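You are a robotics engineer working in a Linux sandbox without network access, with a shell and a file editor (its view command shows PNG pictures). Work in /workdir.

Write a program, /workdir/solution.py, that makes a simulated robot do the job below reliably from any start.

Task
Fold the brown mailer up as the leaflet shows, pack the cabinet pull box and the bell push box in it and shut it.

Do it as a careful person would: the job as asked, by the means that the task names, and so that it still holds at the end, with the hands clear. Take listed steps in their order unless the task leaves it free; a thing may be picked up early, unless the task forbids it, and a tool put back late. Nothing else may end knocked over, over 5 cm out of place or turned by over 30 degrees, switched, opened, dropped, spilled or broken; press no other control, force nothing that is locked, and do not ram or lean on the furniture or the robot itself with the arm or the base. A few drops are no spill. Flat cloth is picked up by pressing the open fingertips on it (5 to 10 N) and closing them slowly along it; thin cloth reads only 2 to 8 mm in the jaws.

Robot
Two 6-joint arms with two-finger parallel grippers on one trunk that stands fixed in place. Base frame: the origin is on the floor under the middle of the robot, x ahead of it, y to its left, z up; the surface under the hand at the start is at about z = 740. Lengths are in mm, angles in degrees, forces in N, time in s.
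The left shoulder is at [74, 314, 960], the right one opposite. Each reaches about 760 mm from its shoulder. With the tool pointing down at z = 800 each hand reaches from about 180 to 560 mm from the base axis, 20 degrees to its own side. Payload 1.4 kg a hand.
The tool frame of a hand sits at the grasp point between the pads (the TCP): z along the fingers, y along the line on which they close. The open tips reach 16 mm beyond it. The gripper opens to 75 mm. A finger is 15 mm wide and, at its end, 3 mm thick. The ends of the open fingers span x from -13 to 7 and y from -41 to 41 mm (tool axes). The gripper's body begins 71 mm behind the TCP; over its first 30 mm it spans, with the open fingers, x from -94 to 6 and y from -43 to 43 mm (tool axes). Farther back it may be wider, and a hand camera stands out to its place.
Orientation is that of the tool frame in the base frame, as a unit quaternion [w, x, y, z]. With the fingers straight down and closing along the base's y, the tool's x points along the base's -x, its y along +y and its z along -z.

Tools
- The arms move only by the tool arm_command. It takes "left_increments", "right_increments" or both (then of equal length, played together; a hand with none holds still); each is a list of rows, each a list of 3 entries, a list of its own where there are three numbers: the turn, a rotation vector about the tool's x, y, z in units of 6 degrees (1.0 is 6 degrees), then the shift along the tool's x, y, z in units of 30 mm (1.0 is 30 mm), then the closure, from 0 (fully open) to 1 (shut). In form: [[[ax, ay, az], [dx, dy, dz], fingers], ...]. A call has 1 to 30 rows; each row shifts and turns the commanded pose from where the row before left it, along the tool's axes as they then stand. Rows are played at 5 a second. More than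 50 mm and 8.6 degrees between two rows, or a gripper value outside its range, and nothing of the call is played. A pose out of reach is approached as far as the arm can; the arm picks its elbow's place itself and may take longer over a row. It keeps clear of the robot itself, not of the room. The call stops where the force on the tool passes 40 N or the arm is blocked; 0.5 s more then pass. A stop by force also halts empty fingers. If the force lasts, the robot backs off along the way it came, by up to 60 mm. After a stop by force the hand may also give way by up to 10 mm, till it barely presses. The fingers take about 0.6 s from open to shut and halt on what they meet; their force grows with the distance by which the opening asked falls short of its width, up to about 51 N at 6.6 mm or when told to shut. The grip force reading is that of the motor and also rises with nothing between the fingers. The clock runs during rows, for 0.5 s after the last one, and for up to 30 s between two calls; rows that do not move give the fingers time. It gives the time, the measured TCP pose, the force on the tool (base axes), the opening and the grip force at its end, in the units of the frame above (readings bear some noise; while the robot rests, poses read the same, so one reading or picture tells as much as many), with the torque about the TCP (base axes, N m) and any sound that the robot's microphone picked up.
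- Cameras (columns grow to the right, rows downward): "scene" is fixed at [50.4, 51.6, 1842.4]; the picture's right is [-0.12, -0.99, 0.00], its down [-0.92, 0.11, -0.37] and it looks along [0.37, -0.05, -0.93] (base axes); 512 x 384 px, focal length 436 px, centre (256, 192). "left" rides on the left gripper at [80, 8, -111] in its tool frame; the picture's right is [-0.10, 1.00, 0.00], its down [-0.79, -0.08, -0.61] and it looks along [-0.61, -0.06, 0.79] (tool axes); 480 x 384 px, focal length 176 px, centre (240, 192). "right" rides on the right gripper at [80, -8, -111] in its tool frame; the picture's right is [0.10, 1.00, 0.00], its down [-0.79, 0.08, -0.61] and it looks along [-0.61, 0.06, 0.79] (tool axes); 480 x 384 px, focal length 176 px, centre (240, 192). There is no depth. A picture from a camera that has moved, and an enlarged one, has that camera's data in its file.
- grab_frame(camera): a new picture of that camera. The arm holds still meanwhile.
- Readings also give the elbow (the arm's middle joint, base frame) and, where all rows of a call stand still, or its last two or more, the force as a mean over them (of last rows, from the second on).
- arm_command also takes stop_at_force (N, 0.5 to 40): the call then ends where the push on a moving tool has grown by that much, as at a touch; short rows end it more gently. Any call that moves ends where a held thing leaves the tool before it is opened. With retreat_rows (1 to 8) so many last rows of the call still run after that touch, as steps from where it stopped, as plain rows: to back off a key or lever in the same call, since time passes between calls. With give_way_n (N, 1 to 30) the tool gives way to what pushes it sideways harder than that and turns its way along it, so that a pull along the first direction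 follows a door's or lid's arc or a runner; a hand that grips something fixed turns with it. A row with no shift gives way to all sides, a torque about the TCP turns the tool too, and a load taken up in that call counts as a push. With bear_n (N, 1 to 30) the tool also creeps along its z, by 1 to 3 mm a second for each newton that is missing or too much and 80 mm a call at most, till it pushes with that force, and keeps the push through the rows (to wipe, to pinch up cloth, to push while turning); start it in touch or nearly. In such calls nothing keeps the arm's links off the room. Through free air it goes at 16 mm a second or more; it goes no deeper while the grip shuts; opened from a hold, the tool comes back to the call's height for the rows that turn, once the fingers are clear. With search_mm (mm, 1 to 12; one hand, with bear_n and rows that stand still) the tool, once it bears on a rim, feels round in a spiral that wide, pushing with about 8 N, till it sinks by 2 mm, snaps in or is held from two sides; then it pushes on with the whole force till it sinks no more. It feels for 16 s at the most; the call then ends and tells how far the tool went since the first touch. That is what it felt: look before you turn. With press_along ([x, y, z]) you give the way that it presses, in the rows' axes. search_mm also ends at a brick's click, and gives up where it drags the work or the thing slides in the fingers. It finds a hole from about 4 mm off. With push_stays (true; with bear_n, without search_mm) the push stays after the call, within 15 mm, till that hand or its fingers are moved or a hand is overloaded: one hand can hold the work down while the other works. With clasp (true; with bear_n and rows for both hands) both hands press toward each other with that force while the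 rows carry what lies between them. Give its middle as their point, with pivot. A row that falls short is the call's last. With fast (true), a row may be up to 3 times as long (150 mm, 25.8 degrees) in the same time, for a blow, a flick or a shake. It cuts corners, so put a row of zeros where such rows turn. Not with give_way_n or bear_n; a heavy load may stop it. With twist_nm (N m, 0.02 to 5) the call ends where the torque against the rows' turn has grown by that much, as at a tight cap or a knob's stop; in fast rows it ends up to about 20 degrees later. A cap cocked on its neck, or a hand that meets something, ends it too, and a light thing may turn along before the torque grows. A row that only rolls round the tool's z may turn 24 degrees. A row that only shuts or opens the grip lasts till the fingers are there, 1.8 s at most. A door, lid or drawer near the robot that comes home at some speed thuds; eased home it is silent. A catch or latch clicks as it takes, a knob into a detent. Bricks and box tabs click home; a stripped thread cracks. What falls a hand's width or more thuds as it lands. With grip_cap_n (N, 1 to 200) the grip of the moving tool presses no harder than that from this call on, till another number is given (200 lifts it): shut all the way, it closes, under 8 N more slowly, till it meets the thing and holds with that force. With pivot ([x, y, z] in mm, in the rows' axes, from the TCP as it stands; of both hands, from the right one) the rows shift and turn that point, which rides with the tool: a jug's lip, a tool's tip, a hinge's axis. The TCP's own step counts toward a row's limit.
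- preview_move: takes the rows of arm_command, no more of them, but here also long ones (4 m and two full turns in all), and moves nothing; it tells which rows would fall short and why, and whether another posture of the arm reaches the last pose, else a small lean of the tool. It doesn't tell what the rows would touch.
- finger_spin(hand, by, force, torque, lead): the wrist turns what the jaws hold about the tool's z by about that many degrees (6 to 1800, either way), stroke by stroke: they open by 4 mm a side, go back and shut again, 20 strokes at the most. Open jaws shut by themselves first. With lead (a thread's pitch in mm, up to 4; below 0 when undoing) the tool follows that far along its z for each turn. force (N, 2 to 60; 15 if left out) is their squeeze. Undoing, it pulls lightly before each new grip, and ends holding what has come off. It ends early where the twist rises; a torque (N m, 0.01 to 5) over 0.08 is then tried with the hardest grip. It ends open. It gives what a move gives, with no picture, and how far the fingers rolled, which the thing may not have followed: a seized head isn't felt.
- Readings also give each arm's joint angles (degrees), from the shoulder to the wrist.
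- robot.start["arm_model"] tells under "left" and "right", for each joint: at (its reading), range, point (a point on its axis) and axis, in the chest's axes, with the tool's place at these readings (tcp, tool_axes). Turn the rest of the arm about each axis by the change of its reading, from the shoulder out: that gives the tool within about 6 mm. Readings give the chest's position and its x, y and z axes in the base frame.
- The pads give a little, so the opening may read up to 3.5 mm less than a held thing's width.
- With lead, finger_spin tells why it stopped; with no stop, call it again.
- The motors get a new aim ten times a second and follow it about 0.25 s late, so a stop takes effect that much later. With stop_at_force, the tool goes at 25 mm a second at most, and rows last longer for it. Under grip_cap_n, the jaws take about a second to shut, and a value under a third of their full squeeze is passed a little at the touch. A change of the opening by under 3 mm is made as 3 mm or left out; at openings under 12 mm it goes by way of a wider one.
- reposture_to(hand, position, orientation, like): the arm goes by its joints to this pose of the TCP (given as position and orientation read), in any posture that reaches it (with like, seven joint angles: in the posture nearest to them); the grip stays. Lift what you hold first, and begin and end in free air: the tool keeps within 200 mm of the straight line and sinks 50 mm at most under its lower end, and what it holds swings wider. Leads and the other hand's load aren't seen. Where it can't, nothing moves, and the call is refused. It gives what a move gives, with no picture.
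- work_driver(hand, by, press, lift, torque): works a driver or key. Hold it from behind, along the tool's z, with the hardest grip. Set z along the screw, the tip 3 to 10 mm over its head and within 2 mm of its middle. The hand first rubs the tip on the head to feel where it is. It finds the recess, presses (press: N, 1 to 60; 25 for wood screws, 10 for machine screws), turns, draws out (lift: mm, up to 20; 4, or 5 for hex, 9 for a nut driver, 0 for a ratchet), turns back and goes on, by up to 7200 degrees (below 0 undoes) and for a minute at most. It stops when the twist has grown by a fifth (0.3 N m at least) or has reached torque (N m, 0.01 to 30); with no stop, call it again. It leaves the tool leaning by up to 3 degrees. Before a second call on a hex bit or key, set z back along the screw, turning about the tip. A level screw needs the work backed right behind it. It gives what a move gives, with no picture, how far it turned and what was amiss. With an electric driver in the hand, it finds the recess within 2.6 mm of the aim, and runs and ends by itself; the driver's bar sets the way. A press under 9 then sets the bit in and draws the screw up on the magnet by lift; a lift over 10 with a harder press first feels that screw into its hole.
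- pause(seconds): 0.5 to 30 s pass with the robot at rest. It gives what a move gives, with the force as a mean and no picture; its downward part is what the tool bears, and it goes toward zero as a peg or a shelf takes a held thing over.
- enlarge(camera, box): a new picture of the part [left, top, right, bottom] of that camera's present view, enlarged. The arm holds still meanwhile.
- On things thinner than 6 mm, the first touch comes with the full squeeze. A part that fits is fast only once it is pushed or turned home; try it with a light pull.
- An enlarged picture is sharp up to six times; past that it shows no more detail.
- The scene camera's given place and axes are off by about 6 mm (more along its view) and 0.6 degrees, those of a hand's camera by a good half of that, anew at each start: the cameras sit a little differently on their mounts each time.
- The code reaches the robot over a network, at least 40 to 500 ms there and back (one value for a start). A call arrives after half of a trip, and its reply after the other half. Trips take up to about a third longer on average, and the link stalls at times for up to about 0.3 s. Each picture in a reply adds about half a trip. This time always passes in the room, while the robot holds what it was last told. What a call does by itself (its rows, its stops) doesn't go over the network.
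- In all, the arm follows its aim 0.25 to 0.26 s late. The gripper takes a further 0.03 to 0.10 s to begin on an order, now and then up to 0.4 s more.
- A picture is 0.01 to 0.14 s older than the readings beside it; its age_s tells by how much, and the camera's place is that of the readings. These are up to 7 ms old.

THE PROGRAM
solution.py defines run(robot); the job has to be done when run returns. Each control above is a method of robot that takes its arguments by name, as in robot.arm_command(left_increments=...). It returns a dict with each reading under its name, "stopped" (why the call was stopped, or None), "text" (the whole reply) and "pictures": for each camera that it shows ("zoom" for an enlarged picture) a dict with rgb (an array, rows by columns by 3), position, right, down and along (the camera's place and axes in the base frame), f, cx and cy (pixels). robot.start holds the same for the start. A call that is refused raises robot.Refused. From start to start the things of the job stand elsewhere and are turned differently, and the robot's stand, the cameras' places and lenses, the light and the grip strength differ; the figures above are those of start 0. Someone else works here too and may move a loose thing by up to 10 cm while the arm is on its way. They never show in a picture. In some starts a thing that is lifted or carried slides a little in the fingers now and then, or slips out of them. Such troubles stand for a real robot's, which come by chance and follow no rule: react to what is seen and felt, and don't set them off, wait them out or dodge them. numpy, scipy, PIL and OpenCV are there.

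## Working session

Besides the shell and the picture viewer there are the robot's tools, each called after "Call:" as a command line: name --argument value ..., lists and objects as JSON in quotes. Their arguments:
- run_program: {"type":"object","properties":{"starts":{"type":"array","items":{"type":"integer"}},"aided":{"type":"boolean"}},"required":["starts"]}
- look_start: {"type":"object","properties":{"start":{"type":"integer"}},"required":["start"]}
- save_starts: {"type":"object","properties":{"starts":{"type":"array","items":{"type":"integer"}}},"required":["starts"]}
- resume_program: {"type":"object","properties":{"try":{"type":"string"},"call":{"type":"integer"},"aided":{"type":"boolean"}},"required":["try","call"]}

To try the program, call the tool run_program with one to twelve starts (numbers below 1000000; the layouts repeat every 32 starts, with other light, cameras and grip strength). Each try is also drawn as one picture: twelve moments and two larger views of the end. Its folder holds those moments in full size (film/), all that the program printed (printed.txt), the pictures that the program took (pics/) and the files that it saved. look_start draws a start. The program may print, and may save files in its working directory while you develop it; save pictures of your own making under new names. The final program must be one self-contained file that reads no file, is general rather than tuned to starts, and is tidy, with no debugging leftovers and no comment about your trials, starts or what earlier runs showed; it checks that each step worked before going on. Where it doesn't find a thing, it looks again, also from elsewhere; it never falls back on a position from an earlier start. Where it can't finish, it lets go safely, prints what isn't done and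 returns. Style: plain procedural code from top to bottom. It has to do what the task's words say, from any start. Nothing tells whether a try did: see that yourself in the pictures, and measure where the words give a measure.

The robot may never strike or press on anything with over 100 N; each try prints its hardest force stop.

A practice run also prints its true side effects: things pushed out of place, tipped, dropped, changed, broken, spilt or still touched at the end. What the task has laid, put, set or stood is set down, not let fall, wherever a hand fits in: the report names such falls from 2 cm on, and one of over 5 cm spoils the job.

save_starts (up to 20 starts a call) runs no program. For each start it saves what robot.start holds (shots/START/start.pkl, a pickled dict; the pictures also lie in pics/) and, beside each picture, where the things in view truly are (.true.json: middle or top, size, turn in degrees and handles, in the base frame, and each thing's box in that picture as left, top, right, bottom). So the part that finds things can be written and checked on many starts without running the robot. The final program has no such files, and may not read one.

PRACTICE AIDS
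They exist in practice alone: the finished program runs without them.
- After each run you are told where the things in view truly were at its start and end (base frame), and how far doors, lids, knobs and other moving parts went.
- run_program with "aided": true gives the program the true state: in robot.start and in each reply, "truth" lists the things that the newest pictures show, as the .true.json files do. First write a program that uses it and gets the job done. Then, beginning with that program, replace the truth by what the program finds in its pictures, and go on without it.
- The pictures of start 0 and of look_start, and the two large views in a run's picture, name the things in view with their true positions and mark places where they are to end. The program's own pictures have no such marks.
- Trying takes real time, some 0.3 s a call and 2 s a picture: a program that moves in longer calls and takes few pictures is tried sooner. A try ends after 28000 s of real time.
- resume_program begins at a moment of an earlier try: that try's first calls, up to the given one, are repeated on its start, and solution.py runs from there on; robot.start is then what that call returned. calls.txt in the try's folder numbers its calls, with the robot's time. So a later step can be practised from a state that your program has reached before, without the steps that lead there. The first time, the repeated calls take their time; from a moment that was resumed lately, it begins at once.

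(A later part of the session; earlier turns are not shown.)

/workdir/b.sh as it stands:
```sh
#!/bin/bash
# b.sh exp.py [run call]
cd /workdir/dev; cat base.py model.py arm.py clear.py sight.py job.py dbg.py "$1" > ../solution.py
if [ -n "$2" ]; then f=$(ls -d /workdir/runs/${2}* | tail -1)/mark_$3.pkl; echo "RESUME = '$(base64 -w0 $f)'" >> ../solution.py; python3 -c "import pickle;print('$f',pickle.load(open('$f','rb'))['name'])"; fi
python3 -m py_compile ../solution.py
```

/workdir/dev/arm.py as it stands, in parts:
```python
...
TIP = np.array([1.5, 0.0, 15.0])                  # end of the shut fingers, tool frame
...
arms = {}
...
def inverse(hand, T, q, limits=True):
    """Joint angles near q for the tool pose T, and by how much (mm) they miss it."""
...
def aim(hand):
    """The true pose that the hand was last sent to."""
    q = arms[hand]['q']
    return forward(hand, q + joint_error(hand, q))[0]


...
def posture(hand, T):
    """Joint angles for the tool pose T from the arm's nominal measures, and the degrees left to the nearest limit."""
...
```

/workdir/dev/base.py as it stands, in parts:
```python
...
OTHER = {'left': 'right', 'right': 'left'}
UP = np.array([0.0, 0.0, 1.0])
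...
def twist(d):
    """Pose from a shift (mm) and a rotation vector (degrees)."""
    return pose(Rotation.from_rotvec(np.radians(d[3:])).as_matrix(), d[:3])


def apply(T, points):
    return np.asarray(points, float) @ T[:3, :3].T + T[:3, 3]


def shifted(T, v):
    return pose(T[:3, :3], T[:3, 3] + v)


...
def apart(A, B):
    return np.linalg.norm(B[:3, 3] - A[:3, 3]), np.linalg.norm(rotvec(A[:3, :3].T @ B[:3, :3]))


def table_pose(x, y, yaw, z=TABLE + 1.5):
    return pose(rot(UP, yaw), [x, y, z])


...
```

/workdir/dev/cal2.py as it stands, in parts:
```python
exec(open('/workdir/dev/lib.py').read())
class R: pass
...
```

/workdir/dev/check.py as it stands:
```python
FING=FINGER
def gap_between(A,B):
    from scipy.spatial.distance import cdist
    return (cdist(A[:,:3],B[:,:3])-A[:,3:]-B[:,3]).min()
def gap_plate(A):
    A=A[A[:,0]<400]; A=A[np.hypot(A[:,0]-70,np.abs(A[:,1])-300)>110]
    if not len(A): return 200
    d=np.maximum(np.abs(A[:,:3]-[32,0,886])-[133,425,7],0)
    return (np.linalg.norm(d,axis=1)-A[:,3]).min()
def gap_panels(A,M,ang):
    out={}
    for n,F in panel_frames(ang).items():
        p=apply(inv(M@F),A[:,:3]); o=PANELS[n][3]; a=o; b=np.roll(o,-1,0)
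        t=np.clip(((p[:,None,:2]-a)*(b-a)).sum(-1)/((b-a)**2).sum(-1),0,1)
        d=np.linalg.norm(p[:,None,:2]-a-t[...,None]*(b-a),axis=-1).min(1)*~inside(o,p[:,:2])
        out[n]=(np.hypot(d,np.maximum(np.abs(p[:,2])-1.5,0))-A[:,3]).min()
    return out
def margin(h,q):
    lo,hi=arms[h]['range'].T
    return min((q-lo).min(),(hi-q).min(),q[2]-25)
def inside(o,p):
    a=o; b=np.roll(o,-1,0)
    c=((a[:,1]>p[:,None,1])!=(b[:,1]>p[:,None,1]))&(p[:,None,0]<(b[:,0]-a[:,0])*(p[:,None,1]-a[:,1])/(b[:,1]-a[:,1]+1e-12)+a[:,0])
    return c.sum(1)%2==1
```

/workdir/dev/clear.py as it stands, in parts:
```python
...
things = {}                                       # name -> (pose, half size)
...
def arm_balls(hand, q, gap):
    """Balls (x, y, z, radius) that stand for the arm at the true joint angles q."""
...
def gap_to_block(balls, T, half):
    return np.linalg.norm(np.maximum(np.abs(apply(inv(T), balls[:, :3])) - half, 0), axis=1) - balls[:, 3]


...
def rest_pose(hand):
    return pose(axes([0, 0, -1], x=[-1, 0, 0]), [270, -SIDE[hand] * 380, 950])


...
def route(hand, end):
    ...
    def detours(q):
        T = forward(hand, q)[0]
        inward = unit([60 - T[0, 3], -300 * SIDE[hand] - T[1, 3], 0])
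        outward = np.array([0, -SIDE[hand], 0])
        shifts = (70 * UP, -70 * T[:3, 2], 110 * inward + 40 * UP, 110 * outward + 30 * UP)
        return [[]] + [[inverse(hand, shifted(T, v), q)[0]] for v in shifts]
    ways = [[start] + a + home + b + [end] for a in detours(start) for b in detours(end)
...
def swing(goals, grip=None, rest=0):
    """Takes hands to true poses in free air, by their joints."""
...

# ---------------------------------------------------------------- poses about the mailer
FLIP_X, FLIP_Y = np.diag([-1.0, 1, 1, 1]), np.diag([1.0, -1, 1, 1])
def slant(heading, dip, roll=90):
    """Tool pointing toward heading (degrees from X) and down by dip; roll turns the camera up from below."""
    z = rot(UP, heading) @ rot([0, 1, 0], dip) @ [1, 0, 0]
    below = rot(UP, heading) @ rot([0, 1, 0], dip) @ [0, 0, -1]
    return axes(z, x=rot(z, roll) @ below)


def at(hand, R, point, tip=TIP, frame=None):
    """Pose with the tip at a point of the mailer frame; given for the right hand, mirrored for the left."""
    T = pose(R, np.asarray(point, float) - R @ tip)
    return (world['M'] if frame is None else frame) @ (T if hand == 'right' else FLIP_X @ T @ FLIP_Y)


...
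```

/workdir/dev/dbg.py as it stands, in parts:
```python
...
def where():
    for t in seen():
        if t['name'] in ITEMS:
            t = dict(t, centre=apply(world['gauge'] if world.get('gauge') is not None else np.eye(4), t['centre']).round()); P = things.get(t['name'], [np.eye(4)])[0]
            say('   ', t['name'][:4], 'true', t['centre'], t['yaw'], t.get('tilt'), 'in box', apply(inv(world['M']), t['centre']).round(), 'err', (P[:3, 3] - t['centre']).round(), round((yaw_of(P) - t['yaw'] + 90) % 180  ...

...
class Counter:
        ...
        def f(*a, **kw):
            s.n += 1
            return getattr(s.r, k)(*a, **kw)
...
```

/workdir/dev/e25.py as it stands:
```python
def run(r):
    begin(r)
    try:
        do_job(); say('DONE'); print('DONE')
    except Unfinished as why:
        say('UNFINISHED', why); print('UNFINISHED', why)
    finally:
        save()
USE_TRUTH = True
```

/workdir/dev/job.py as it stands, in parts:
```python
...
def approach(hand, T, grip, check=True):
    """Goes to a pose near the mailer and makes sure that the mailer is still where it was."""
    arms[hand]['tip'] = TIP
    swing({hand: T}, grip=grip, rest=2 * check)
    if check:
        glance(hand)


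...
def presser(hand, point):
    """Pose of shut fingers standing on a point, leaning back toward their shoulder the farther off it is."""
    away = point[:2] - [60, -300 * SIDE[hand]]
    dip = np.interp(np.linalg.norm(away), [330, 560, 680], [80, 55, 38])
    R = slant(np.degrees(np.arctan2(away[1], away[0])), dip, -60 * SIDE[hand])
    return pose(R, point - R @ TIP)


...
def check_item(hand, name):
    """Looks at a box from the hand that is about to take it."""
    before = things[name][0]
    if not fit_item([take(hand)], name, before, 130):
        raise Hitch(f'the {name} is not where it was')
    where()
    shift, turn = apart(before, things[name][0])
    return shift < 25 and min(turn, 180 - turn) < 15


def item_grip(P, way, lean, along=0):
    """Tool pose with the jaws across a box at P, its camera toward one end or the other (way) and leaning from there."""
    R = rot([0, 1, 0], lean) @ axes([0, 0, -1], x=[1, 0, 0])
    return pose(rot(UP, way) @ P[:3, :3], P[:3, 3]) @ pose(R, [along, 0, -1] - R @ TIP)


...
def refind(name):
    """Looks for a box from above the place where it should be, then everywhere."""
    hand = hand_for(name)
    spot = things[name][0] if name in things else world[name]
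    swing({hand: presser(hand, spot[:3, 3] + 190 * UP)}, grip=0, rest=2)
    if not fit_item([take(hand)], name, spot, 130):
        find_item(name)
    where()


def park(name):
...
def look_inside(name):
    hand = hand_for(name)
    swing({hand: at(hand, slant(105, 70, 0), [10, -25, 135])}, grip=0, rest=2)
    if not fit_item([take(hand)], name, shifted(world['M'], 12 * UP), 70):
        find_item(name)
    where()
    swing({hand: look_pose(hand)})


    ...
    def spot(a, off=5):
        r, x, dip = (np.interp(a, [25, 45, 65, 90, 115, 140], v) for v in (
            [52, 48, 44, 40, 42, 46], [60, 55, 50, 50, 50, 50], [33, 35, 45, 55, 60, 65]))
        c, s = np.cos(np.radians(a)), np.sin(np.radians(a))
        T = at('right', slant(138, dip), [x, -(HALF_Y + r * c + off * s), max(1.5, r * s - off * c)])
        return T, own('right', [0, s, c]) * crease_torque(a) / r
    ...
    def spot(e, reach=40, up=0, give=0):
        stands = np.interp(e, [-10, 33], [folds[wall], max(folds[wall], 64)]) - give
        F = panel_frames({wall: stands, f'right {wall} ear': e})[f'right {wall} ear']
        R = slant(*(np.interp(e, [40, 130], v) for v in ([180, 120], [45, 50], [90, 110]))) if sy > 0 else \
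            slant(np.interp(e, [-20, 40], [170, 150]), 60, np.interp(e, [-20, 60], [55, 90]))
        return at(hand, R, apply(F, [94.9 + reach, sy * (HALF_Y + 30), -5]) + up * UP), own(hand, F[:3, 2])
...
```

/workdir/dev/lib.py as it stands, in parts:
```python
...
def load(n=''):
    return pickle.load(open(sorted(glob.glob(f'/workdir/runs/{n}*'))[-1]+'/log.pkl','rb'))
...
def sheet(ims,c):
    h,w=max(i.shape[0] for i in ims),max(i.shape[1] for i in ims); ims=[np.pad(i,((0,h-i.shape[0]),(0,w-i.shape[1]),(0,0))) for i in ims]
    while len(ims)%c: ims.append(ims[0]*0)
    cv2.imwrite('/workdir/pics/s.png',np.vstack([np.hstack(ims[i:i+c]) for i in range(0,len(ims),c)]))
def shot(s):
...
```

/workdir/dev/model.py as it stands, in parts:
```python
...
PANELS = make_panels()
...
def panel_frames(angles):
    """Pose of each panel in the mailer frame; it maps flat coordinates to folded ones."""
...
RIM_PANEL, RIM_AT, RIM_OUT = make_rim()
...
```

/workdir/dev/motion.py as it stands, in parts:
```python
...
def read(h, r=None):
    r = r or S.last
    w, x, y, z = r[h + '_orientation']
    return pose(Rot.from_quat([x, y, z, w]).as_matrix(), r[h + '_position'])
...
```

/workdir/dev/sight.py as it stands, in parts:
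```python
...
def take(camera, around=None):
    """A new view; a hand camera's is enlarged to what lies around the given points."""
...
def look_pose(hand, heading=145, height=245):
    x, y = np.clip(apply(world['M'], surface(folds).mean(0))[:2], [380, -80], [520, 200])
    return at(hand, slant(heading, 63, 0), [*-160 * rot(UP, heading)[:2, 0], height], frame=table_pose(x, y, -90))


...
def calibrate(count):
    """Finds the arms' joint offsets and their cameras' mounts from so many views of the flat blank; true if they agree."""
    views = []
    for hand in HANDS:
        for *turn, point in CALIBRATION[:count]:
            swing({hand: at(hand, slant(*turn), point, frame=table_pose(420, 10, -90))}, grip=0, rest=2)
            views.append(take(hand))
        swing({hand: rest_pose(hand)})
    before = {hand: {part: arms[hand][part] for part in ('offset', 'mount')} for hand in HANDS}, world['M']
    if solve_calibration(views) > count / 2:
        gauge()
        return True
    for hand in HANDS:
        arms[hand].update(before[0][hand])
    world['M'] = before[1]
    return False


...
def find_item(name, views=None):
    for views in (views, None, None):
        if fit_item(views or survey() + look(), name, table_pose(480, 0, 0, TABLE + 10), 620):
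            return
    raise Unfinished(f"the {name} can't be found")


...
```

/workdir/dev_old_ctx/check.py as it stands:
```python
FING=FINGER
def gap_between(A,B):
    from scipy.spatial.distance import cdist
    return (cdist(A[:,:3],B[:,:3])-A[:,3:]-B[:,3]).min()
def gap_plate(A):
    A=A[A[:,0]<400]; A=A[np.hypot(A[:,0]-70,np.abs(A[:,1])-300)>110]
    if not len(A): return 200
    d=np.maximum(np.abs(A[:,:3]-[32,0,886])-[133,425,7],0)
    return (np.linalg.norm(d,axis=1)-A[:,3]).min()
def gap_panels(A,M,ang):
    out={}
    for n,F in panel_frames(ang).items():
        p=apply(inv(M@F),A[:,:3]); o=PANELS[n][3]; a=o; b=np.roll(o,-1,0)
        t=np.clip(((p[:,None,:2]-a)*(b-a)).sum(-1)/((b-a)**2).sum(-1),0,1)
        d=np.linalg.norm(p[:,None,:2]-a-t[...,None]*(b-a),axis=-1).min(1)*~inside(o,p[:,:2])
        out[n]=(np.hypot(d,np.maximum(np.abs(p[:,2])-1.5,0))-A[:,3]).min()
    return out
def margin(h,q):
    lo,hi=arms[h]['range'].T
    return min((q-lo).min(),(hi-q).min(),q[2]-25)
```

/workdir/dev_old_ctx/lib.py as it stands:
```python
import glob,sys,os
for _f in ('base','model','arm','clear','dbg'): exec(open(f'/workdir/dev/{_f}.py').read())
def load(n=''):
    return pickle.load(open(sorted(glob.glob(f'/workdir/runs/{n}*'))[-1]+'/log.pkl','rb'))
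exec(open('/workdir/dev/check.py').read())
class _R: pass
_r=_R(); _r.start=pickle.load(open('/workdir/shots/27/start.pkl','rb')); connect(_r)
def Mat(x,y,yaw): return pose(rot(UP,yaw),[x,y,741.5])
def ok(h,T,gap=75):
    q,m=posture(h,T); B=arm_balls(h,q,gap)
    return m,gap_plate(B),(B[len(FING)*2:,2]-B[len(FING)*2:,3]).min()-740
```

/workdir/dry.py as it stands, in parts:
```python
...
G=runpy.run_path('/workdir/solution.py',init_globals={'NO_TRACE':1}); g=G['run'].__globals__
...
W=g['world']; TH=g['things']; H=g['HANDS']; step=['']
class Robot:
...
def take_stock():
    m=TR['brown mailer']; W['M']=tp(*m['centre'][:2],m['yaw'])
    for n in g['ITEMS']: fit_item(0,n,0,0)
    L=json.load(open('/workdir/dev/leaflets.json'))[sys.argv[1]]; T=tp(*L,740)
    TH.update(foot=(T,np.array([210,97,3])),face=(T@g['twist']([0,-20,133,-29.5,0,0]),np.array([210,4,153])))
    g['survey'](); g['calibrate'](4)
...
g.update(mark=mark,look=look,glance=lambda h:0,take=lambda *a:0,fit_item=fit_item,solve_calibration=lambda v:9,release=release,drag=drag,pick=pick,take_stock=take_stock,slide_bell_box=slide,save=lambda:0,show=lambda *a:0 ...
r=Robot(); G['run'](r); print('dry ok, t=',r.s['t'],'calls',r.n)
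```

```bash
cd /workdir/dev; python3 - <<'E'
s=open('clear.py').read()
s=s.replace("""        return [[]] + [[inverse(hand, shifted(T, v), q)[0]] for v in shifts]""","""        return [[]] + [[inverse(hand, shifted(T, v), q)[0]] for v in shifts if posture(hand, shifted(T, v))[1] > 3]""")
s=s.replace("""# ---------------------------------------------------------------- poses about the mailer""","""def reach_for(hand, T, grip, rest=2):
    \"\"\"Takes one hand to a pose, after the other has made way if it is idle.\"\"\"
    other = OTHER[hand]
    if arms[other]['grip'] == 0 and apart(aim(other), rest_pose(other))[0] > 30:
        swing({other: rest_pose(other)})
    arms[hand]['tip'] = TIP
    swing({hand: T}, grip=grip, rest=rest)


# ---------------------------------------------------------------- poses about the mailer""")
open('clear.py','w').write(s)
s=open('sight.py').read()
s=s.replace("""            swing({hand: at(hand, slant(*turn), point, frame=table_pose(420, 10, -90))}, grip=0, rest=2)
            views.append(take(hand))
        swing({hand: rest_pose(hand)})
""","""            reach_for(hand, at(hand, slant(*turn), point, frame=table_pose(420, 10, -90)), 0)
            views.append(take(hand))
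""")
open('sight.py','w').write(s)
s=open('job.py').read()
s=s.replace("""    arms[hand]['tip'] = TIP
    swing({hand: T}, grip=grip, rest=2 * check)
""","""    reach_for(hand, T, grip, 2 * check)
""")
s=s.replace("""    arms[hand]['tip'] = TIP
    before = things[name][0]
    swing({hand: shifted(item_grip(before, way, lean), 70 * UP)}, grip=0, rest=2)
""","""    before = things[name][0]
    reach_for(hand, shifted(item_grip(before, way, lean), 70 * UP), 0)
""")
s=s.replace("""    swing({hand: presser(hand, spot[:3, 3] + 190 * UP)}, grip=0, rest=2)
""","""    reach_for(hand, presser(hand, spot[:3, 3] + 190 * UP), 0)
""")
s=s.replace("""    swing({hand: at(hand, slant(105, 70, 0), [10, -25, 135])}, grip=0, rest=2)
""","""    reach_for(hand, at(hand, slant(105, 70, 0), [10, -25, 135]), 0)
""")
s=s.replace("""        find_item(name)
    where()
    swing({hand: look_pose(hand)})
""","""        find_item(name)
    where()
""")
open('job.py','w').write(s)
E
cd /workdir; ./b.sh e25.py; f(){ python3 dry.py $1 -v 2>&1 | grep -v "'ease'\|^\[ [a-fl-z]\|shut_lid'\] {'[lr]:\(lid\|flap\)\|clamp_wing.*wing': -\?[01]}" > /tmp/d$1.txt; }; (f 27; f 8; f 30; f 1) & (f 5; f 12; f 19; f 29); wait; for s in 27 8 30 1 5 12 19 29; do echo "== $s"; cat /tmp/d$s.txt; done
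```

```text
== 27
   places 110.0 10.0 -90 51
   park cabinet pull box 0 0 25
   park bell push box 0 24 35
   drag [410. 110.] -56 [-120.   92.] [ 60. -95.] -20
  !! raise the back wall ['move', 'hold', 'raise_back'] {'r:right front ear': 0}
DONE
DONE
dry ok, t= 1044.7 calls 453
== 8
   places 190.0 10.0 -90 -35
   park cabinet pull box 0 0 22
   park bell push box 180 0 42
   drag [410. 190.] -56 [-120.   92.] [120. -92.] -6
  !! raise the back wall ['swing', 'reach_for', 'approach', 'raise_back'] arms,plate,jl,jr [303.  44.  -1.  29.] [-36.  81.  31.  89.  31. -21.] 
  !! raise the back wall ['move', 'raise_back'] arms,plate,jl,jr [316.  30.   1.  29.] [-36.  89.  29.  86.  31. -21.] 
   !! out of reach left [385. 327. 876.] 15 [ -33.   29.  117.   61.   13. -118.]
  !! raise the back wall ['move', 'raise_back'] arms,plate,jl,jr [239.  44.   0.  29.] [ -32.   31.  117.   64.   15. -118.] 
  !! raise the back wall ['move', 'raise_back'] arms,plate,jl,jr [241.  44.  -1.  29.] [ -33.   32.  117.   59.   19. -119.] 
  !! raise the back wall ['move', 'let_go', 'raise_back'] arms,plate,jl,jr [174.  67.  -1.  23.] [ -33.   32.  117.   59.   19. -119.] 
  !! raise the back wall ['move', 'raise_back'] arms,plate,jl,jr [195.  73.  -1.  16.] [ -33.   32.  117.   59.   19. -119.] 
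   !! out of reach left [374. 319. 875.] 47 [ -32.   28.  118.   66.   16. -118.]
   !! out of reach left [365. 312. 873.] 65 [ -31.   26.  121.   65.   19. -118.]
   !! out of reach left [355. 304. 870.] 75 [ -30.   22.  125.   63.   22. -118.]
   !! out of reach left [345. 297. 866.] 78 [ -29.   17.  130.   56.   25. -118.]
   !! out of reach left [336. 289. 860.] 78 [ -27.   13.  136.   49.   27. -118.]
   !! out of reach left [327. 282. 853.] 76 [ -25.    8.  143.   41.   30. -118.]
   !! out of reach left [318. 275. 844.] 72 [ -23.    3.  149.   32.   33. -118.]
   !! out of reach left [310. 268. 834.] 66 [ -20.   -2.  156.   21.   36. -118.]
  !! raise the back wall ['move', 'raise_back'] arms,plate,jl,jr [332.  30.  -1.  16.] [ -20.   -2.  158.   21.   41. -117.] 
   !! out of reach left [326. 281. 852.] 76 [ -25.    7.  143.   40.   30. -118.]
   !! out of reach left [348. 298. 867.] 78 [ -29.   19.  129.   58.   24. -118.]
   !! out of reach left [370. 316. 875.] 56 [ -32.   27.  119.   66.   17. -118.]
  !! raise the back wall ['move', 'raise_back'] arms,plate,jl,jr [324.  46.  -1.  16.] [-34.  25. 123.  25.  13. -71.] 
  !! raise the back wall ['move', 'raise_back'] arms,plate,jl,jr [349.  78.  -1.  16.] [ -44.   38.  106.   76.   15. -119.] 
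   !! route right -3 106 -33
  !! fold the right ears in ['swing', 'reach_for', 'approach', 'fold_ear'] {'r:face': -40}
  !! fold the right ears in ['move', 'fold_ear', 'fold_ears'] {'r:face': -40}
  !! fold the right ears in ['move', 'fold_ear', 'fold_ears'] {'r:face': -40}
  !! fold the right ears in ['move', 'fold_ear', 'fold_ears'] {'r:face': -40}
  !! fold the right ears in ['move', 'fold_ear', 'fold_ears'] {'r:face': -26}
  !! roll the right side in ['swing', 'reach_for', 'approach', 'slide_under'] {'r:face': -40}
  !! roll the right side in ['move', 'slide_under', 'roll_side', 'fold_side'] {'r:face': -38}
  !! roll the right side in ['move', 'slide_under', 'roll_side', 'fold_side'] {'r:face': -40}
  !! roll the right side in ['move', 'roll_side', 'fold_side'] {'r:face': -39}
  !! roll the right side in ['move', 'roll_side', 'fold_side'] {'r:face': -4}
  !! shut the lid ['swing', 'reach_for', 'approach', 'clamp_wing'] {'r:face': -14}
  !! shut the lid ['move', 'clamp_wing', 'ready_lid', 'shut_lid'] {'r:face': -4}
DONE
DONE
dry ok, t= 1065.4 calls 454
== 30
   places 190.0 10.0 -94 6
   park cabinet pull box 180 0 22
   park bell push box 180 0 40
   drag [404. 240.] -111 [-120.  -92.] [120.  92.] 75
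   drag [407. 194.] -61 [-120.   92.] [203.   0.] 54
   drag [410. 190.] -56 [-120.   92.] [120. -92.] -19
  !! raise the back wall ['swing', 'reach_for', 'approach', 'raise_back'] arms,plate,jl,jr [303.  44.  -1.  29.] [-36.  81.  32.  89.  31. -21.] 
  !! raise the back wall ['move', 'raise_back'] arms,plate,jl,jr [316.  30.   1.  29.] [-36.  89.  29.  86.  31. -21.] 
   !! out of reach left [385. 327. 876.] 15 [ -33.   29.  117.   61.   13. -118.]
  !! raise the back wall ['move', 'raise_back'] arms,plate,jl,jr [240.  44.   0.  29.] [ -32.   31.  117.   64.   15. -118.] 
  !! raise the back wall ['move', 'raise_back'] arms,plate,jl,jr [241.  44.  -1.  29.] [ -33.   32.  117.   59.   19. -119.] 
  !! raise the back wall ['move', 'let_go', 'raise_back'] arms,plate,jl,jr [174.  67.  -1.  23.] [ -33.   32.  117.   59.   19. -119.] 
  !! raise the back wall ['move', 'raise_back'] arms,plate,jl,jr [195.  73.  -1.  16.] [ -33.   32.  117.   59.   19. -119.] 
   !! out of reach left [374. 319. 875.] 47 [ -32.   28.  118.   66.   16. -118.]
   !! out of reach left [365. 312. 873.] 65 [ -31.   26.  121.   65.   19. -118.]
   !! out of reach left [355. 304. 870.] 75 [ -30.   22.  125.   62.   22. -118.]
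   !! out of reach left [345. 297. 866.] 78 [ -29.   17.  130.   56.   25. -118.]
   !! out of reach left [336. 289. 860.] 78 [ -27.   13.  136.   49.   27. -118.]
   !! out of reach left [327. 282. 853.] 76 [ -25.    8.  143.   41.   30. -118.]
   !! out of reach left [318. 275. 844.] 72 [ -23.    3.  149.   32.   33. -118.]
   !! out of reach left [310. 268. 834.] 65 [ -20.   -1.  156.   21.   36. -118.]
  !! raise the back wall ['move', 'raise_back'] arms,plate,jl,jr [332.  30.  -1.  16.] [ -20.   -2.  158.   21.   41. -117.] 
   !! out of reach left [326. 281. 852.] 75 [ -25.    7.  143.   40.   30. -118.]
   !! out of reach left [348. 298. 867.] 77 [ -29.   19.  129.   58.   24. -118.]
   !! out of reach left [370. 316. 875.] 56 [ -32.   27.  120.   66.   17. -118.]
  !! raise the back wall ['move', 'raise_back'] arms,plate,jl,jr [324.  46.  -1.  16.] [-34.  25. 123.  25.  13. -71.] 
  !! raise the back wall ['move', 'raise_back'] arms,plate,jl,jr [349.  78.  -1.  16.] [ -44.   38.  106.   76.   15. -119.] 
  !! fold the right ears in ['swing', 'reach_for', 'approach', 'fold_ear'] {'r:face': -5}
  !! fold the right ears in ['move', 'fold_ear', 'fold_ears'] {'r:face': -5}
  !! fold the right ears in ['move', 'fold_ear', 'fold_ears'] {'r:face': -2}
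  !! fold the left ears in ['swing', 'reach_for', 'approach', 'fold_ear'] arms,plate,jl,jr [249.  50.   1.  48.] [ 2. 81. 26. 76. 44. -3.] 
  !! shut the lid ['swing', 'reach_for', 'approach', 'clamp_wing'] arms,plate,jl,jr [225.  67.  -1.  58.] [  -3.   72.   30.   89.   21. -115.] 
  !! shut the lid ['move', 'clamp_wing', 'ready_lid', 'shut_lid'] arms,plate,jl,jr [171.  74.   2.  58.] [   1.   62.   48.   83.   20. -104.] 
  !! shut the lid ['move', 'clamp_wing', 'ready_lid', 'shut_lid'] {'l:left wing': -2}
DONE
DONE
dry ok, t= 1089.4 calls 476
== 1
   places 110.0 10.0 -90 97
   park cabinet pull box 180 24 -11
   park cabinet pull box 180 12 26
   park bell push box 180 0 37
   drag [410.  60.] -56 [-120.   92.] [135.   0.] -4
   drag [410. 110.] -56 [-120.   92.] [120. -92.] -30
  !! raise the back wall ['move', 'hold', 'raise_back'] {'r:right front ear': 0}
DONE
DONE
dry ok, t= 1093.4 calls 478
== 5
   places 110.0 70.0 -94 8
   park cabinet pull box 180 24 -16
   park cabinet pull box 180 12 20
   park bell push box 0 0 42
   drag [425. 186.] -146 [  0. -95.] [ 60. 190.] 35
   drag [401. 147.] -96 [-135.    0.] [203.   0.] 39
  !! move the blank within reach ['swing', 'drag', 'drag', 'drag_blank'] arms,plate,jl,jr [99. -7. 30. 36.]  
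  !! move the blank within reach ['move', 'drag', 'drag', 'drag_blank'] arms,plate,jl,jr [121.  -9.  62.  63.]  
  !! move the blank within reach ['move', 'drag', 'drag', 'drag_blank'] arms,plate,jl,jr [141.  -5.  63.  61.]  
  !! move the blank within reach ['move', 'drag', 'drag', 'drag_blank'] arms,plate,jl,jr [161.   6.  64.  57.]  
   drag [410. 110.] -56 [-120.   92.] [120. -92.] -22
  !! raise the back wall ['move', 'hold', 'raise_back'] {'r:right front ear': 0}
  !! fold the right ears in ['move', 'fold_ear', 'fold_ears'] arms,plate,jl,jr [46. 96. 37.  2.]  [ 33.  42. 114. -17.  96. 116.]
  !! fold the left ears in ['move', 'fold_ear', 'fold_ears'] arms,plate,jl,jr [198.  36. -10.  60.] [-2. 89. 15. 82. 44. -7.] 
  !! fold the left ears in ['move', 'fold_ear', 'fold_ears'] arms,plate,jl,jr [204.  48.   1.  60.] [ -3.  76.  39.  71.  45. -10.] 
  !! roll the left side in ['swing', 'reach_for', 'approach', 'slide_under'] arms,plate,jl,jr [285.  64.  -1.  56.] [-22.  72.  51.  89.  40. -42.] 
  !! roll the left side in ['move', 'slide_under', 'roll_side', 'fold_side'] arms,plate,jl,jr [289.  51.   1.  56.] [-22.  80.  49.  85.  40. -42.] 
  !! shut the lid ['swing', 'reach_for', 'approach', 'clamp_wing'] arms,plate,jl,jr [248.  60.  -9.  55.] [ -10.   74.   25.   77.   23. -119.] 
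   !! out of reach left [534. 212. 883.] 104 [  -6.   75.   20.   88.   23. -118.]
  !! shut the lid ['move', 'clamp_wing', 'ready_lid', 'shut_lid'] arms,plate,jl,jr [213.  57.  -8.  55.] [  -6.   75.   20.   89.   22. -119.] 
   !! out of reach left [521. 211. 883.] 57 [  -6.   68.   38.   88.   23. -118.]
  !! shut the lid ['move', 'follow_wing', 'clamp_wing', 'ready_lid'] arms,plate,jl,jr [184.  65.  -3.  55.] [  -6.   67.   39.   91.   24. -117.] 
   !! out of reach left [510. 202. 883.] 28 [  -5.   62.   50.   88.   23. -118.]
  !! shut the lid ['move', 'follow_wing', 'clamp_wing', 'ready_lid'] arms,plate,jl,jr [142.  77.  -4.  55.] [  -4.   61.   51.   92.   22. -117.] 
  !! shut the lid ['move', 'follow_wing', 'clamp_wing', 'ready_lid'] arms,plate,jl,jr [112.  87.  -3.  55.] [  -2.   57.   60.   89.   20. -115.] 
  !! shut the lid ['move', 'follow_wing', 'clamp_wing', 'ready_lid'] arms,plate,jl,jr [ 94. 115.   2.  55.] [   0.   53.   66.   80.   19. -110.] 
  !! shut the lid ['move', 'clamp_wing', 'ready_lid', 'shut_lid'] {'l:left wing': -2}
  !! shut the lid ['move', 'follow_wing', 'free_wing', 'ready_lid'] arms,plate,jl,jr [503. 100.   2.  19.] [  -3.   36.  103.   40.   17. -116.] 
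   !! out of reach left [473. 216. 868.] 48 [  -9.   41.   93.   63.   19. -118.]
  !! shut the lid ['move', 'free_wing', 'ready_lid', 'shut_lid'] arms,plate,jl,jr [527. 100.  -1.  19.] [  -9.   42.   92.   64.   19. -119.] 
DONE
DONE
dry ok, t= 1119.9 calls 489
== 12
   places 110.0 10.0 -90 27
   park cabinet pull box 180 0 31
   park bell push box 0 0 38
   drag [492.  99.] 41 [120.  92.] [-203.    0.] 43
   drag [447.  86.] -9 [ 60. 190.] [-120.  -92.] -14
   drag [410. 110.] -56 [-60. 190.] [  0. -95.] -12
  !! raise the back wall ['move', 'hold', 'raise_back'] {'r:right front ear': 0}
DONE
DONE
dry ok, t= 1090.5 calls 475
== 19
   places 110.0 10.0 -90 -35
   park cabinet pull box 0 0 23
   park bell push box 0 0 28
   drag [395.  40.] -22 [ 60. 190.] [ 60. -95.] 35
   drag [410. 110.] -56 [-60. 190.] [120. -92.] -26
  !! raise the back wall ['move', 'hold', 'raise_back'] {'r:right front ear': 0}
  !! fold the right ears in ['swing', 'reach_for', 'approach', 'fold_ear'] {'r:face': -40}
  !! fold the right ears in ['move', 'fold_ear', 'fold_ears'] {'r:face': -40}
  !! fold the right ears in ['move', 'fold_ear', 'fold_ears'] {'r:face': -38}
  !! fold the right ears in ['move', 'fold_ear', 'fold_ears'] {'r:face': -35}
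  !! fold the right ears in ['move', 'fold_ear', 'fold_ears'] {'r:face': -6}
DONE
DONE
dry ok, t= 1073.1 calls 465
== 29
   places 110.0 70.0 -90 9
   park cabinet pull box 180 0 32
   park bell push box 0 0 42
   drag [494. 101.] 44 [120.  92.] [-203.    0.] -21
   drag [450.  86.] -6 [ 60. 190.] [-120.  -92.] -13
   drag [410. 110.] -56 [-60. 190.] [  0. -95.] -7
  !! raise the back wall ['move', 'hold', 'raise_back'] {'r:right front ear': 0}
  !! fold the left ears in ['swing', 'reach_for', 'approach', 'fold_ear'] arms,plate,jl,jr [229.  41.  -9.  59.] [-6. 87. 16. 85. 44. -8.] 
  !! shut the lid ['swing', 'reach_for', 'approach', 'clamp_wing'] arms,plate,jl,jr [238.  69.  -1.  53.] [ -11.   70.   34.   89.   22. -119.] 
   !! out of reach left [524. 218. 883.] 14 [  -7.   62.   51.   88.   22. -115.]
  !! shut the lid ['move', 'clamp_wing', 'ready_lid', 'shut_lid'] arms,plate,jl,jr [174.  76.  -1.  53.] [  -7.   61.   51.   89.   21. -115.] 
  !! shut the lid ['move', 'follow_wing', 'clamp_wing', 'ready_lid'] arms,plate,jl,jr [154.  88.  -2.  53.] [  -7.   56.   60.   90.   23. -114.] 
  !! shut the lid ['move', 'follow_wing', 'clamp_wing', 'ready_lid'] arms,plate,jl,jr [133. 116.   1.  53.] [  -5.   53.   67.   84.   21. -111.] 
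   !! out of reach left [463. 218. 868.] 19 [  -9.   35.  104.   48.   18. -118.]
  !! shut the lid ['move', 'free_wing', 'ready_lid', 'shut_lid'] arms,plate,jl,jr [527. 100.  -1.  19.] [ -10.   36.  103.   49.   18. -119.] 
DONE
DONE
dry ok, t= 1089.7 calls 475
```

```bash
cd /workdir; cat > t.py <<'E'
exec(open('/workdir/dev/lib.py').read())
import json
L=json.load(open('/workdir/dev/leaflets.json'))
im=np.full((900,1100,3),255,np.uint8); px=lambda p:(int(500-p[1]*1.0),int(900-p[0]*1.0))
for s in range(32):
    T=table_pose(*L[str(s)],740)
    c=apply(T,[[-210,-97,0],[210,-97,0],[210,97,0],[-210,97,0]])
    col=tuple(int(v) for v in np.random.RandomState(s).randint(0,200,3))
    cv2.line(im,px(c[0]),px(c[1]),col,1); cv2.line(im,px(c[0]),px(c[3]),col,1); cv2.putText(im,str(s),px(c[0]),0,.45,col,1)
    print(s,np.round(L[str(s)]),c[0,:2].round(),end=' | ' if s%2==0 else '\n')
for M,A in ((table_pose(410,110,-56),{}),(table_pose(435,10,-90),{'front':90,'back':70})):
  for n,F in panel_frames(A).items():
    o=apply(M@F,np.c_[PANELS[n][3],0*PANELS[n][3][:,0]]); cv2.polylines(im,[np.array([px(p) for p in o])],True,(0,0,255) if A else (200,200,200))
for y in (300,-300): cv2.circle(im,px([60,y]),30,(0,0,0))
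cv2.imwrite('/workdir/pics/s.png',im)
E
python3 t.py
```

```text
0 [ 711. -363.  -86.] [ 600. -160.] | 1 [ 810. -287. -102.] [759. -61.]
2 [ 723. -272.  -97.] [652. -52.] | 3 [ 699. -218.  -96.] [624.   1.]
4 [ 735. -420.  -99.] [ 672. -197.] | 5 [ 691. -282. -103.] [644. -56.]
6 [ 753. -470.  -91.] [ 660. -258.] | 7 [ 675. -356.  -81.] [ 546. -164.]
8 [ 597. -255. -107.] [566. -26.] | 9 [ 712. -279.  -93.] [626. -64.]
10 [ 710. -446.  -90.] [ 613. -236.] | 11 [ 732. -411.  -88.] [ 628. -205.]
12 [ 722. -305.  -98.] [655. -84.] | 13 [ 727. -231.  -89.] [626. -23.]
14 [ 716. -269.  -90.] [619. -59.] | 15 [ 729. -370.  -96.] [ 654. -151.]
16 [ 648. -426.  -94.] [ 566. -210.] | 17 [ 699. -417.  -92.] [ 609. -204.]
18 [ 696. -316. -100.] [637. -92.] | 19 [ 678. -455.  -74.] [ 527. -280.]
20 [ 680. -450.  -90.] [ 583. -240.] | 21 [ 687. -328. -105.] [ 648. -100.]
22 [ 713. -449.  -96.] [ 638. -230.] | 23 [ 669. -270.  -96.] [594. -51.]
24 [ 704. -390.  -88.] [ 600. -184.] | 25 [ 776. -344.  -87.] [ 668. -139.]
26 [ 704. -436.  -94.] [ 622. -220.] | 27 [ 748. -394.  -92.] [ 658. -181.]
28 [ 774. -277. -100.] [715. -53.] | 29 [ 671. -393. -105.] [ 632. -165.]
30 [ 672. -224.  -77.] [530. -41.] | 31 [ 647. -322.  -78.] [ 508. -137.]
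```

View /workdir/pics/s.png

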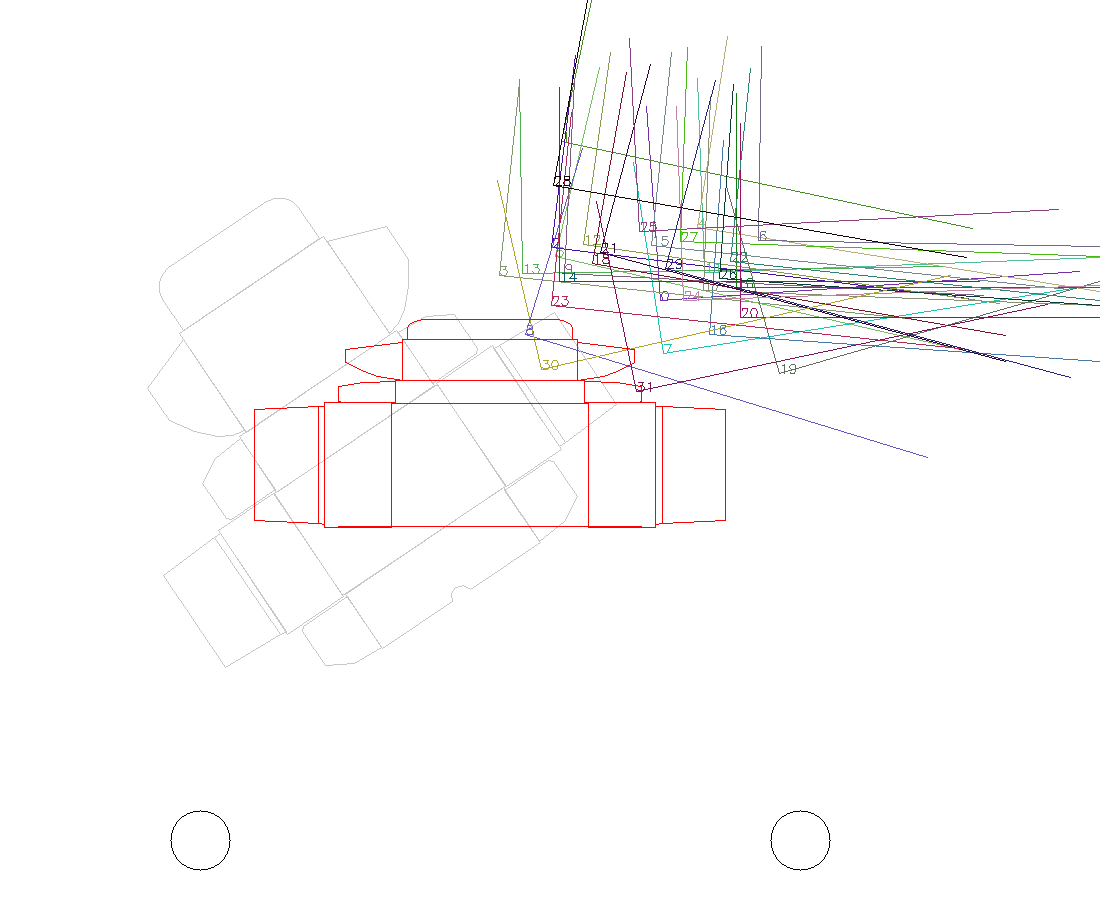

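```bash
cd /workdir; python3 - <<'E'
s=open('dry.py').read()
s=s.replace("r=Robot(); G['run'](r);","""REC=[]; rmove=g['move']
def move(paths,*a,**k):
    fn=[f.function for f in __import__('inspect').stack(0)[1:6]]
    rmove(paths,*a,**k)
    for h,p in paths.items():
        for T in ([p] if isinstance(p,np.ndarray) else p): REC.append((step[0],fn,h,g['inv'](W['M'])@T,75*(1-g['arms'][h]['grip'])))
rreach=g['reach_for']
def reach_for(h,T,*a):
    rreach(h,T,*a); REC.append((step[0],[f.function for f in __import__('inspect').stack(0)[1:6]],h,g['inv'](W['M'])@T,75*(1-g['arms'][h]['grip'])))
g.update(move=move,reach_for=reach_for)
r=Robot(); G['run'](r); pickle.dump(REC,open('rec.pkl','wb'));""")
open('dry.py','w').write(s)
E
python3 dry.py 27 | tail -1
cat > t.py <<'E'
exec(open('/workdir/dev/lib.py').read())
import json
REC=pickle.load(open('/tmp/dry27/rec.pkl','rb'))
def phase(r):
    s,fn=r[0],r[1]
    if 'take_front' in fn: return None
    if s in('lift the wing','raise the front wall','raise the back wall'): return 'flat'
    if 'right' in s: return 'right'
    if 'left' in s: return 'left'
    if s=='shut the lid': return 'lid' if 'ready_lid' in fn else 'shut'
P={}
for r in REC:
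    p=phase(r)
    if p and not any(h==r[2] and apart(T,r[3])[0]<15 and apart(T,r[3])[1]<8 for h,T,_,_ in P.get(p,[])): P.setdefault(p,[]).append((r[2],r[3],r[4],[f for f in r[1] if f not in('approach','reach_for')][0]))
pickle.dump(P,open('/tmp/keys.pkl','wb'))
def judge(p,M):
    worst=(99,''); 
    for h,T,gap,fn in P[p]:
        q,m=posture(h,M@T); m=min(m,q[2]-30)
        if (M@T)[0,3]<420: m=min(m,(gap_plate(arm_balls(h,q,gap))-10)/2)
        worst=min(worst,(m,h[0]+':'+fn))
    return worst
for p,xs,ys,yaws in (('flat',(380,395,410,425),(80,110,140,170),(-35,-45,-56,-65,-75)),):
  print(p,len(P[p]))
  for yaw in yaws:
    for x in xs: print(yaw,x,' '.join('%4d %-13s'%(lambda w:(w[0],w[1][:13]))(judge(p,table_pose(x,y,yaw))) for y in ys))
E
time python3 t.py
```

```text
dry ok, t= 1044.7 calls 453
flat 46
-35 380  -31 r:raise_back   -34 r:raise_back   -38 r:raise_back   -42 r:raise_back 
-35 395  -38 r:raise_back   -41 r:raise_back   -45 r:raise_back   -49 r:raise_back 
-35 410  -45 r:raise_back   -48 r:raise_back   -52 r:raise_back   -56 r:raise_back 
-35 425  -53 r:raise_back   -56 r:raise_back   -59 r:raise_back   -63 r:raise_back 
-45 380  -16 r:raise_back   -16 r:raise_back   -16 r:raise_back   -16 r:raise_back 
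-45 395  -16 r:raise_back   -16 r:raise_back   -16 r:raise_back   -19 r:raise_back 
-45 410  -18 r:raise_back   -20 r:raise_back   -22 r:raise_back   -26 r:raise_back 
-45 425  -25 r:raise_back   -27 r:raise_back   -30 r:raise_back   -33 r:raise_back 
-56 380    0 r:slide_under    0 r:slide_under   -9 l:raise_back   -27 l:raise_back 
-56 395    8 r:slide_under    8 r:slide_under   -5 l:raise_back   -23 l:raise_back 
-56 410    8 l:prise          9 l:raise_back    -3 l:raise_back   -20 l:raise_back 
-56 425    1 l:prise          5 r:raise_back    -1 l:raise_back   -16 l:raise_back 
-65 380  -15 r:slide_under  -16 l:raise_back   -32 l:raise_back   -45 l:raise_back 
-65 395   -8 r:slide_under  -15 l:raise_back   -30 l:raise_back   -42 l:raise_back 
-65 410   -1 r:slide_under  -13 l:raise_back   -28 l:raise_back   -40 l:raise_back 
-65 425    0 l:raise_back   -16 l:raise_back   -26 l:raise_back   -37 l:raise_back 
-75 380  -27 l:raise_back   -39 l:raise_back   -50 l:raise_back   -60 l:raise_back 
-75 395  -26 l:raise_back   -38 l:raise_back   -49 l:raise_back   -58 l:raise_back 
-75 410  -25 l:raise_back   -37 l:raise_back   -47 l:raise_back   -56 l:raise_back 
-75 425  -31 l:raise_back   -37 l:raise_back   -46 l:raise_back   -55 l:raise_back 
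real	0m1.656s
user	0m1.762s
sys	0m0.055s
```

```bash
cd /workdir; cat > t.py <<'E'
exec(open('/workdir/dev/lib.py').read())
import json
P=pickle.load(open('/tmp/keys.pkl','rb')); L=json.load(open('/workdir/dev/leaflets.json'))
def foot(s,M): return gap_to_block(np.c_[apply(M,RIM_AT),0*RIM_PANEL],table_pose(*L[str(s)],740),np.array([210,97,3])).min()
for x,yaw in ((410,-56),(395,-56),(395,-50),(380,-45),(410,-62)):
    print(x,yaw,{s:next(y for y in range(80,300,5) if foot(s,table_pose(x,y,yaw))>12) for s in range(32) if foot(s,table_pose(x,100,yaw))<12})
def judge(p,M):
    w={}
    for h,T,gap,fn in P[p]:
        q,m=posture(h,M@T); m=min(m,q[2]-30)
        if (M@T)[0,3]<420: m=min(m,(gap_plate(arm_balls(h,q,gap))-10)/2)
        k=h[0]+':'+fn; w[k]=min(w.get(k,99),int(m))
    return w
for c in ((410,110,-56),(410,170,-56),(410,170,-50),(395,170,-50),(395,170,-45),(410,190,-45),(425,190,-45)): print(c,judge('flat',table_pose(*c)))
def wing_grip(M,a,head,bend=None,depth=114):
    if bend is None: bend = np.interp(a, [0, 30, 60, 90, 115, 145], [30, 25, 15, -5, -22, -36])
    F = panel_frames({'back': a, 'right wing': bend})['right wing']
    return at('left', F[:3, :3] @ slant(head, 0), apply(F, [depth, 192, 0]),frame=M)
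for c in ((410,110,-56),(410,170,-56),(410,170,-50),(395,170,-45),(410,190,-45)):
  for head in (170,180,191,200,210): print(c,head,[int(min(posture('left',T)[1],posture('left',T)[0][2]-30)) for T in [wing_grip(table_pose(*c),0,head,depth=160)]+[wing_grip(table_pose(*c),a,head) for a in (0,30,60,75,90,105,120,135,148)]])
E
time python3 t.py
```

```text
410 -56 {8: 170, 23: 125, 30: 180}
395 -56 {8: 160, 30: 170}
395 -50 {8: 155, 23: 110, 30: 170}
380 -45 {8: 140, 30: 160}
410 -62 {8: 175, 30: 180}
(410, 110, -56) {'l:prise': 15, 'l:hold': 53, 'r:slide_under': 15, 'r:raise_front': 28, 'r:hold': 27, 'l:raise_back': 9, 'r:let_go': 31, 'r:raise_back': 13}
(410, 170, -56) {'l:prise': 20, 'l:hold': 53, 'r:slide_under': 15, 'r:raise_front': 10, 'r:hold': 11, 'l:raise_back': -20, 'r:let_go': 15, 'r:raise_back': 7}
(410, 170, -50) {'l:prise': 17, 'l:hold': 49, 'r:slide_under': 27, 'r:raise_front': 2, 'r:hold': 2, 'l:raise_back': -2, 'r:let_go': 5, 'r:raise_back': -16}
(395, 170, -50) {'l:prise': 10, 'l:hold': 45, 'r:slide_under': 20, 'r:raise_front': 8, 'r:hold': 8, 'l:raise_back': -6, 'r:let_go': 11, 'r:raise_back': -16}
(395, 170, -45) {'l:prise': 8, 'l:hold': 41, 'r:slide_under': 31, 'r:raise_front': 1, 'r:hold': -1, 'l:raise_back': 4, 'r:let_go': 3, 'r:raise_back': -19}
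(410, 190, -45) {'l:prise': 15, 'l:hold': 46, 'r:slide_under': 39, 'r:raise_front': -16, 'r:hold': -16, 'l:raise_back': 1, 'r:let_go': -16, 'r:raise_back': -29}
(425, 190, -45) {'l:prise': 23, 'l:hold': 50, 'r:slide_under': 38, 'r:raise_front': -16, 'r:hold': -17, 'l:raise_back': 5, 'r:let_go': -16, 'r:raise_back': -36}
(410, 110, -56) 170 [31, 34, 29, -20, -48, -79, -128, -51, -44, -28]
(410, 110, -56) 180 [28, 29, 30, 16, -4, -12, 1, -14, -10, -4]
(410, 110, -56) 191 [27, 27, 28, 25, 17, 12, 13, 16, 12, 7]
(410, 110, -56) 200 [6, 6, 29, 28, 23, 21, 24, 23, 13, 3]
(410, 110, -56) 210 [-22, -18, 32, 33, 31, 32, 31, 22, 11, 3]
(410, 170, -56) 170 [29, 31, 27, -15, -62, -114, -36, -42, -53, -60]
(410, 170, -56) 180 [28, 28, 25, 15, 4, -61, -58, -53, -46, -38]
(410, 170, -56) 191 [8, 11, 26, 18, 11, 9, -10, -19, -18, -14]
(410, 170, -56) 200 [-17, -16, 28, 24, 19, 18, 11, 0, -1, 1]
(410, 170, -56) 210 [-32, -34, 17, 31, 28, 28, 24, 15, 13, 1]
(410, 170, -50) 170 [30, 32, 31, -21, -59, -103, -37, -45, -60, -45]
(410, 170, -50) 180 [28, 28, 27, 19, -2, -13, -45, -39, -29, -19]
(410, 170, -50) 191 [27, 27, 27, 21, 13, 9, 10, -2, -1, 3]
(410, 170, -50) 200 [0, 5, 29, 25, 20, 19, 21, 15, 12, 1]
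(410, 170, -50) 210 [-25, -18, 29, 32, 29, 29, 31, 21, 9, -1]
(395, 170, -45) 170 [30, 33, 24, -31, -66, -104, -150, -47, -51, -32]
(395, 170, -45) 180 [28, 29, 28, 12, -12, -22, -30, -27, -15, -4]
(395, 170, -45) 191 [28, 27, 27, 22, 15, 10, 12, 10, 8, -1]
(395, 170, -45) 200 [15, 25, 29, 27, 22, 20, 21, 14, 4, -4]
(395, 170, -45) 210 [-11, -6, 32, 32, 30, 30, 22, 13, 3, -3]
(410, 190, -45) 170 [30, 32, 29, -25, -62, -104, -148, -45, -58, -42]
(410, 190, -45) 180 [28, 28, 27, 17, -5, -16, -42, -36, -25, -15]
(410, 190, -45) 191 [28, 27, 27, 21, 14, 10, 12, 1, 2, 3]
(410, 190, -45) 200 [6, 12, 29, 26, 21, 19, 22, 18, 9, -1]
(410, 190, -45) 210 [-24, -17, 32, 32, 30, 30, 27, 18, 6, -2]
real	0m0.738s
user	0m0.838s
sys	0m0.047s
```

```bash
cd /workdir; cat > t.py <<'E'
exec(open('/workdir/dev/lib.py').read())
import json
P=pickle.load(open('/tmp/keys.pkl','rb')); L=json.load(open('/workdir/dev/leaflets.json'))
LT=[table_pose(*L[str(s)],740) for s in range(32)]
def judge(p,M):
    w=(99,''); B=[]
    for h,T,gap,fn in P[p]:
        q,m=posture(h,M@T); m=min(m,q[2]-30); b=arm_balls(h,q,gap)
        if (gap_plate(b)-10)/2<m: w=min(w,(int((gap_plate(b)-10)/2),'P'+h[0]+':'+fn))
        w=min(w,(int(m),h[0]+':'+fn))
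        if h=='right': B.append(b)
    B=np.vstack(B); B=B[B[:,0]+B[:,3]>430]
    c=[min(gap_to_block(B,T,np.array([210,97,3])).min(),gap_to_block(B,T @ twist([0, -20, 133, -29.5, 0, 0]), np.array([210, 4, 153])).min()) for T in LT]
    return w,{s:int(v) for s,v in enumerate(c) if v<15}
import sys
for p,cs in (('right',[(435,10,-90),(420,10,-90),(420,60,-90),(435,10,-100),(420,10,-100),(420,60,-100),(420,10,-110),(420,60,-110),(435,60,-110),(420,100,-110),(420,60,-120),(400,60,-120)]),
   ('left',[(435,10,-90),(420,10,-90),(420,40,-90),(420,70,-90),(435,40,-85)]),
   ('lid',[(435,10,-90),(420,10,-90),(405,10,-90),(420,40,-90),(420,-20,-96),(420,10,-96),(405,40,-90),(420,70,-85)]),('shut',[(435,10,-90),(420,10,-90),(405,10,-90),(420,40,-90)])):
    for c in cs: print(p,c,*judge(p,table_pose(*c)))
E
time python3 t.py
```

```text
right (435, 10, -90) (3, 'r:fold_ear') {0: 9, 3: -1, 5: -2, 7: -30, 8: -35, 10: 14, 16: -30, 17: 8, 18: 7, 19: -35, 20: -12, 21: 4, 23: -22, 24: 5, 29: 5, 30: -14, 31: -35}
right (420, 10, -90) (11, 'r:fold_ear') {3: 12, 5: 10, 7: -17, 8: -35, 16: -17, 19: -33, 20: 1, 23: -9, 30: -3, 31: -35}
right (420, 60, -90) (6, 'r:fold_ear') {7: -19, 8: -35, 16: -10, 19: -5, 20: 10, 23: 0, 30: -12, 31: -35}
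right (435, 10, -100) (2, 'r:fold_ear') {7: 2, 8: -35, 16: 11, 19: -14, 31: -12}
right (420, 10, -100) (1, 'r:fold_ear') {8: -32, 19: -1, 31: -2}
right (420, 60, -100) (-3, 'r:fold_ear') {7: 9, 8: -13, 19: 5, 31: -11}
right (420, 10, -110) (-9, 'r:fold_ear') {8: 5}
right (420, 60, -110) (-15, 'r:fold_ear') {}
right (435, 60, -110) (-14, 'r:fold_ear') {8: 5, 31: 6}
right (420, 100, -110) (-20, 'r:fold_ear') {31: 11}
right (420, 60, -120) (-29, 'r:fold_ear') {}
right (400, 60, -120) (-32, 'r:fold_ear') {}
left (435, 10, -90) (2, 'l:fold_ear') {}
left (420, 10, -90) (9, 'l:fold_ear') {}
left (420, 40, -90) (7, 'l:fold_ear') {}
left (420, 70, -90) (3, 'l:fold_ear') {}
left (435, 40, -85) (13, 'l:fold_ear') {}
lid (435, 10, -90) (3, 'r:fold_flap') {8: -6}
lid (420, 10, -90) (3, 'r:fold_flap') {8: 5}
lid (405, 10, -90) (3, 'r:fold_flap') {}
lid (420, 40, -90) (4, 'l:clamp_wing') {8: 13}
lid (420, -20, -96) (1, 'r:fold_flap') {}
lid (420, 10, -96) (-2, 'l:clamp_wing') {}
lid (405, 40, -90) (3, 'l:clamp_wing') {}
lid (420, 70, -85) (3, 'l:clamp_wing') {8: 0}
shut (435, 10, -90) (27, 'l:shut_lid') {}
shut (420, 10, -90) (34, 'l:shut_lid') {}Traceback (most recent call last):
  File "/workdir/t.py", line 19, in <module>
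    for c in cs: print(p,c,*judge(p,table_pose(*c)))
                            ~~~~~^^^^^^^^^^^^^^^^^^
  File "/workdir/t.py", line 13, in judge
    c=[min(gap_to_block(B,T,np.array([210,97,3])).min(),gap_to_block(B,T @ twist([0, -20, 133, -29.5, 0, 0]), np.array([210, 4, 153])).min()) for T in LT]
           ~~~~~~~~~~~~~~~~~~~~~~~~~~~~~~~~~~~~~~~~~~^^
    return umr_minimum(a, axis, None, out, keepdims, initial, where)
ValueError: zero-size array to reduction operation minimum which has no identity

real	0m1.052s
user	0m1.169s
sys	0m0.067s
```

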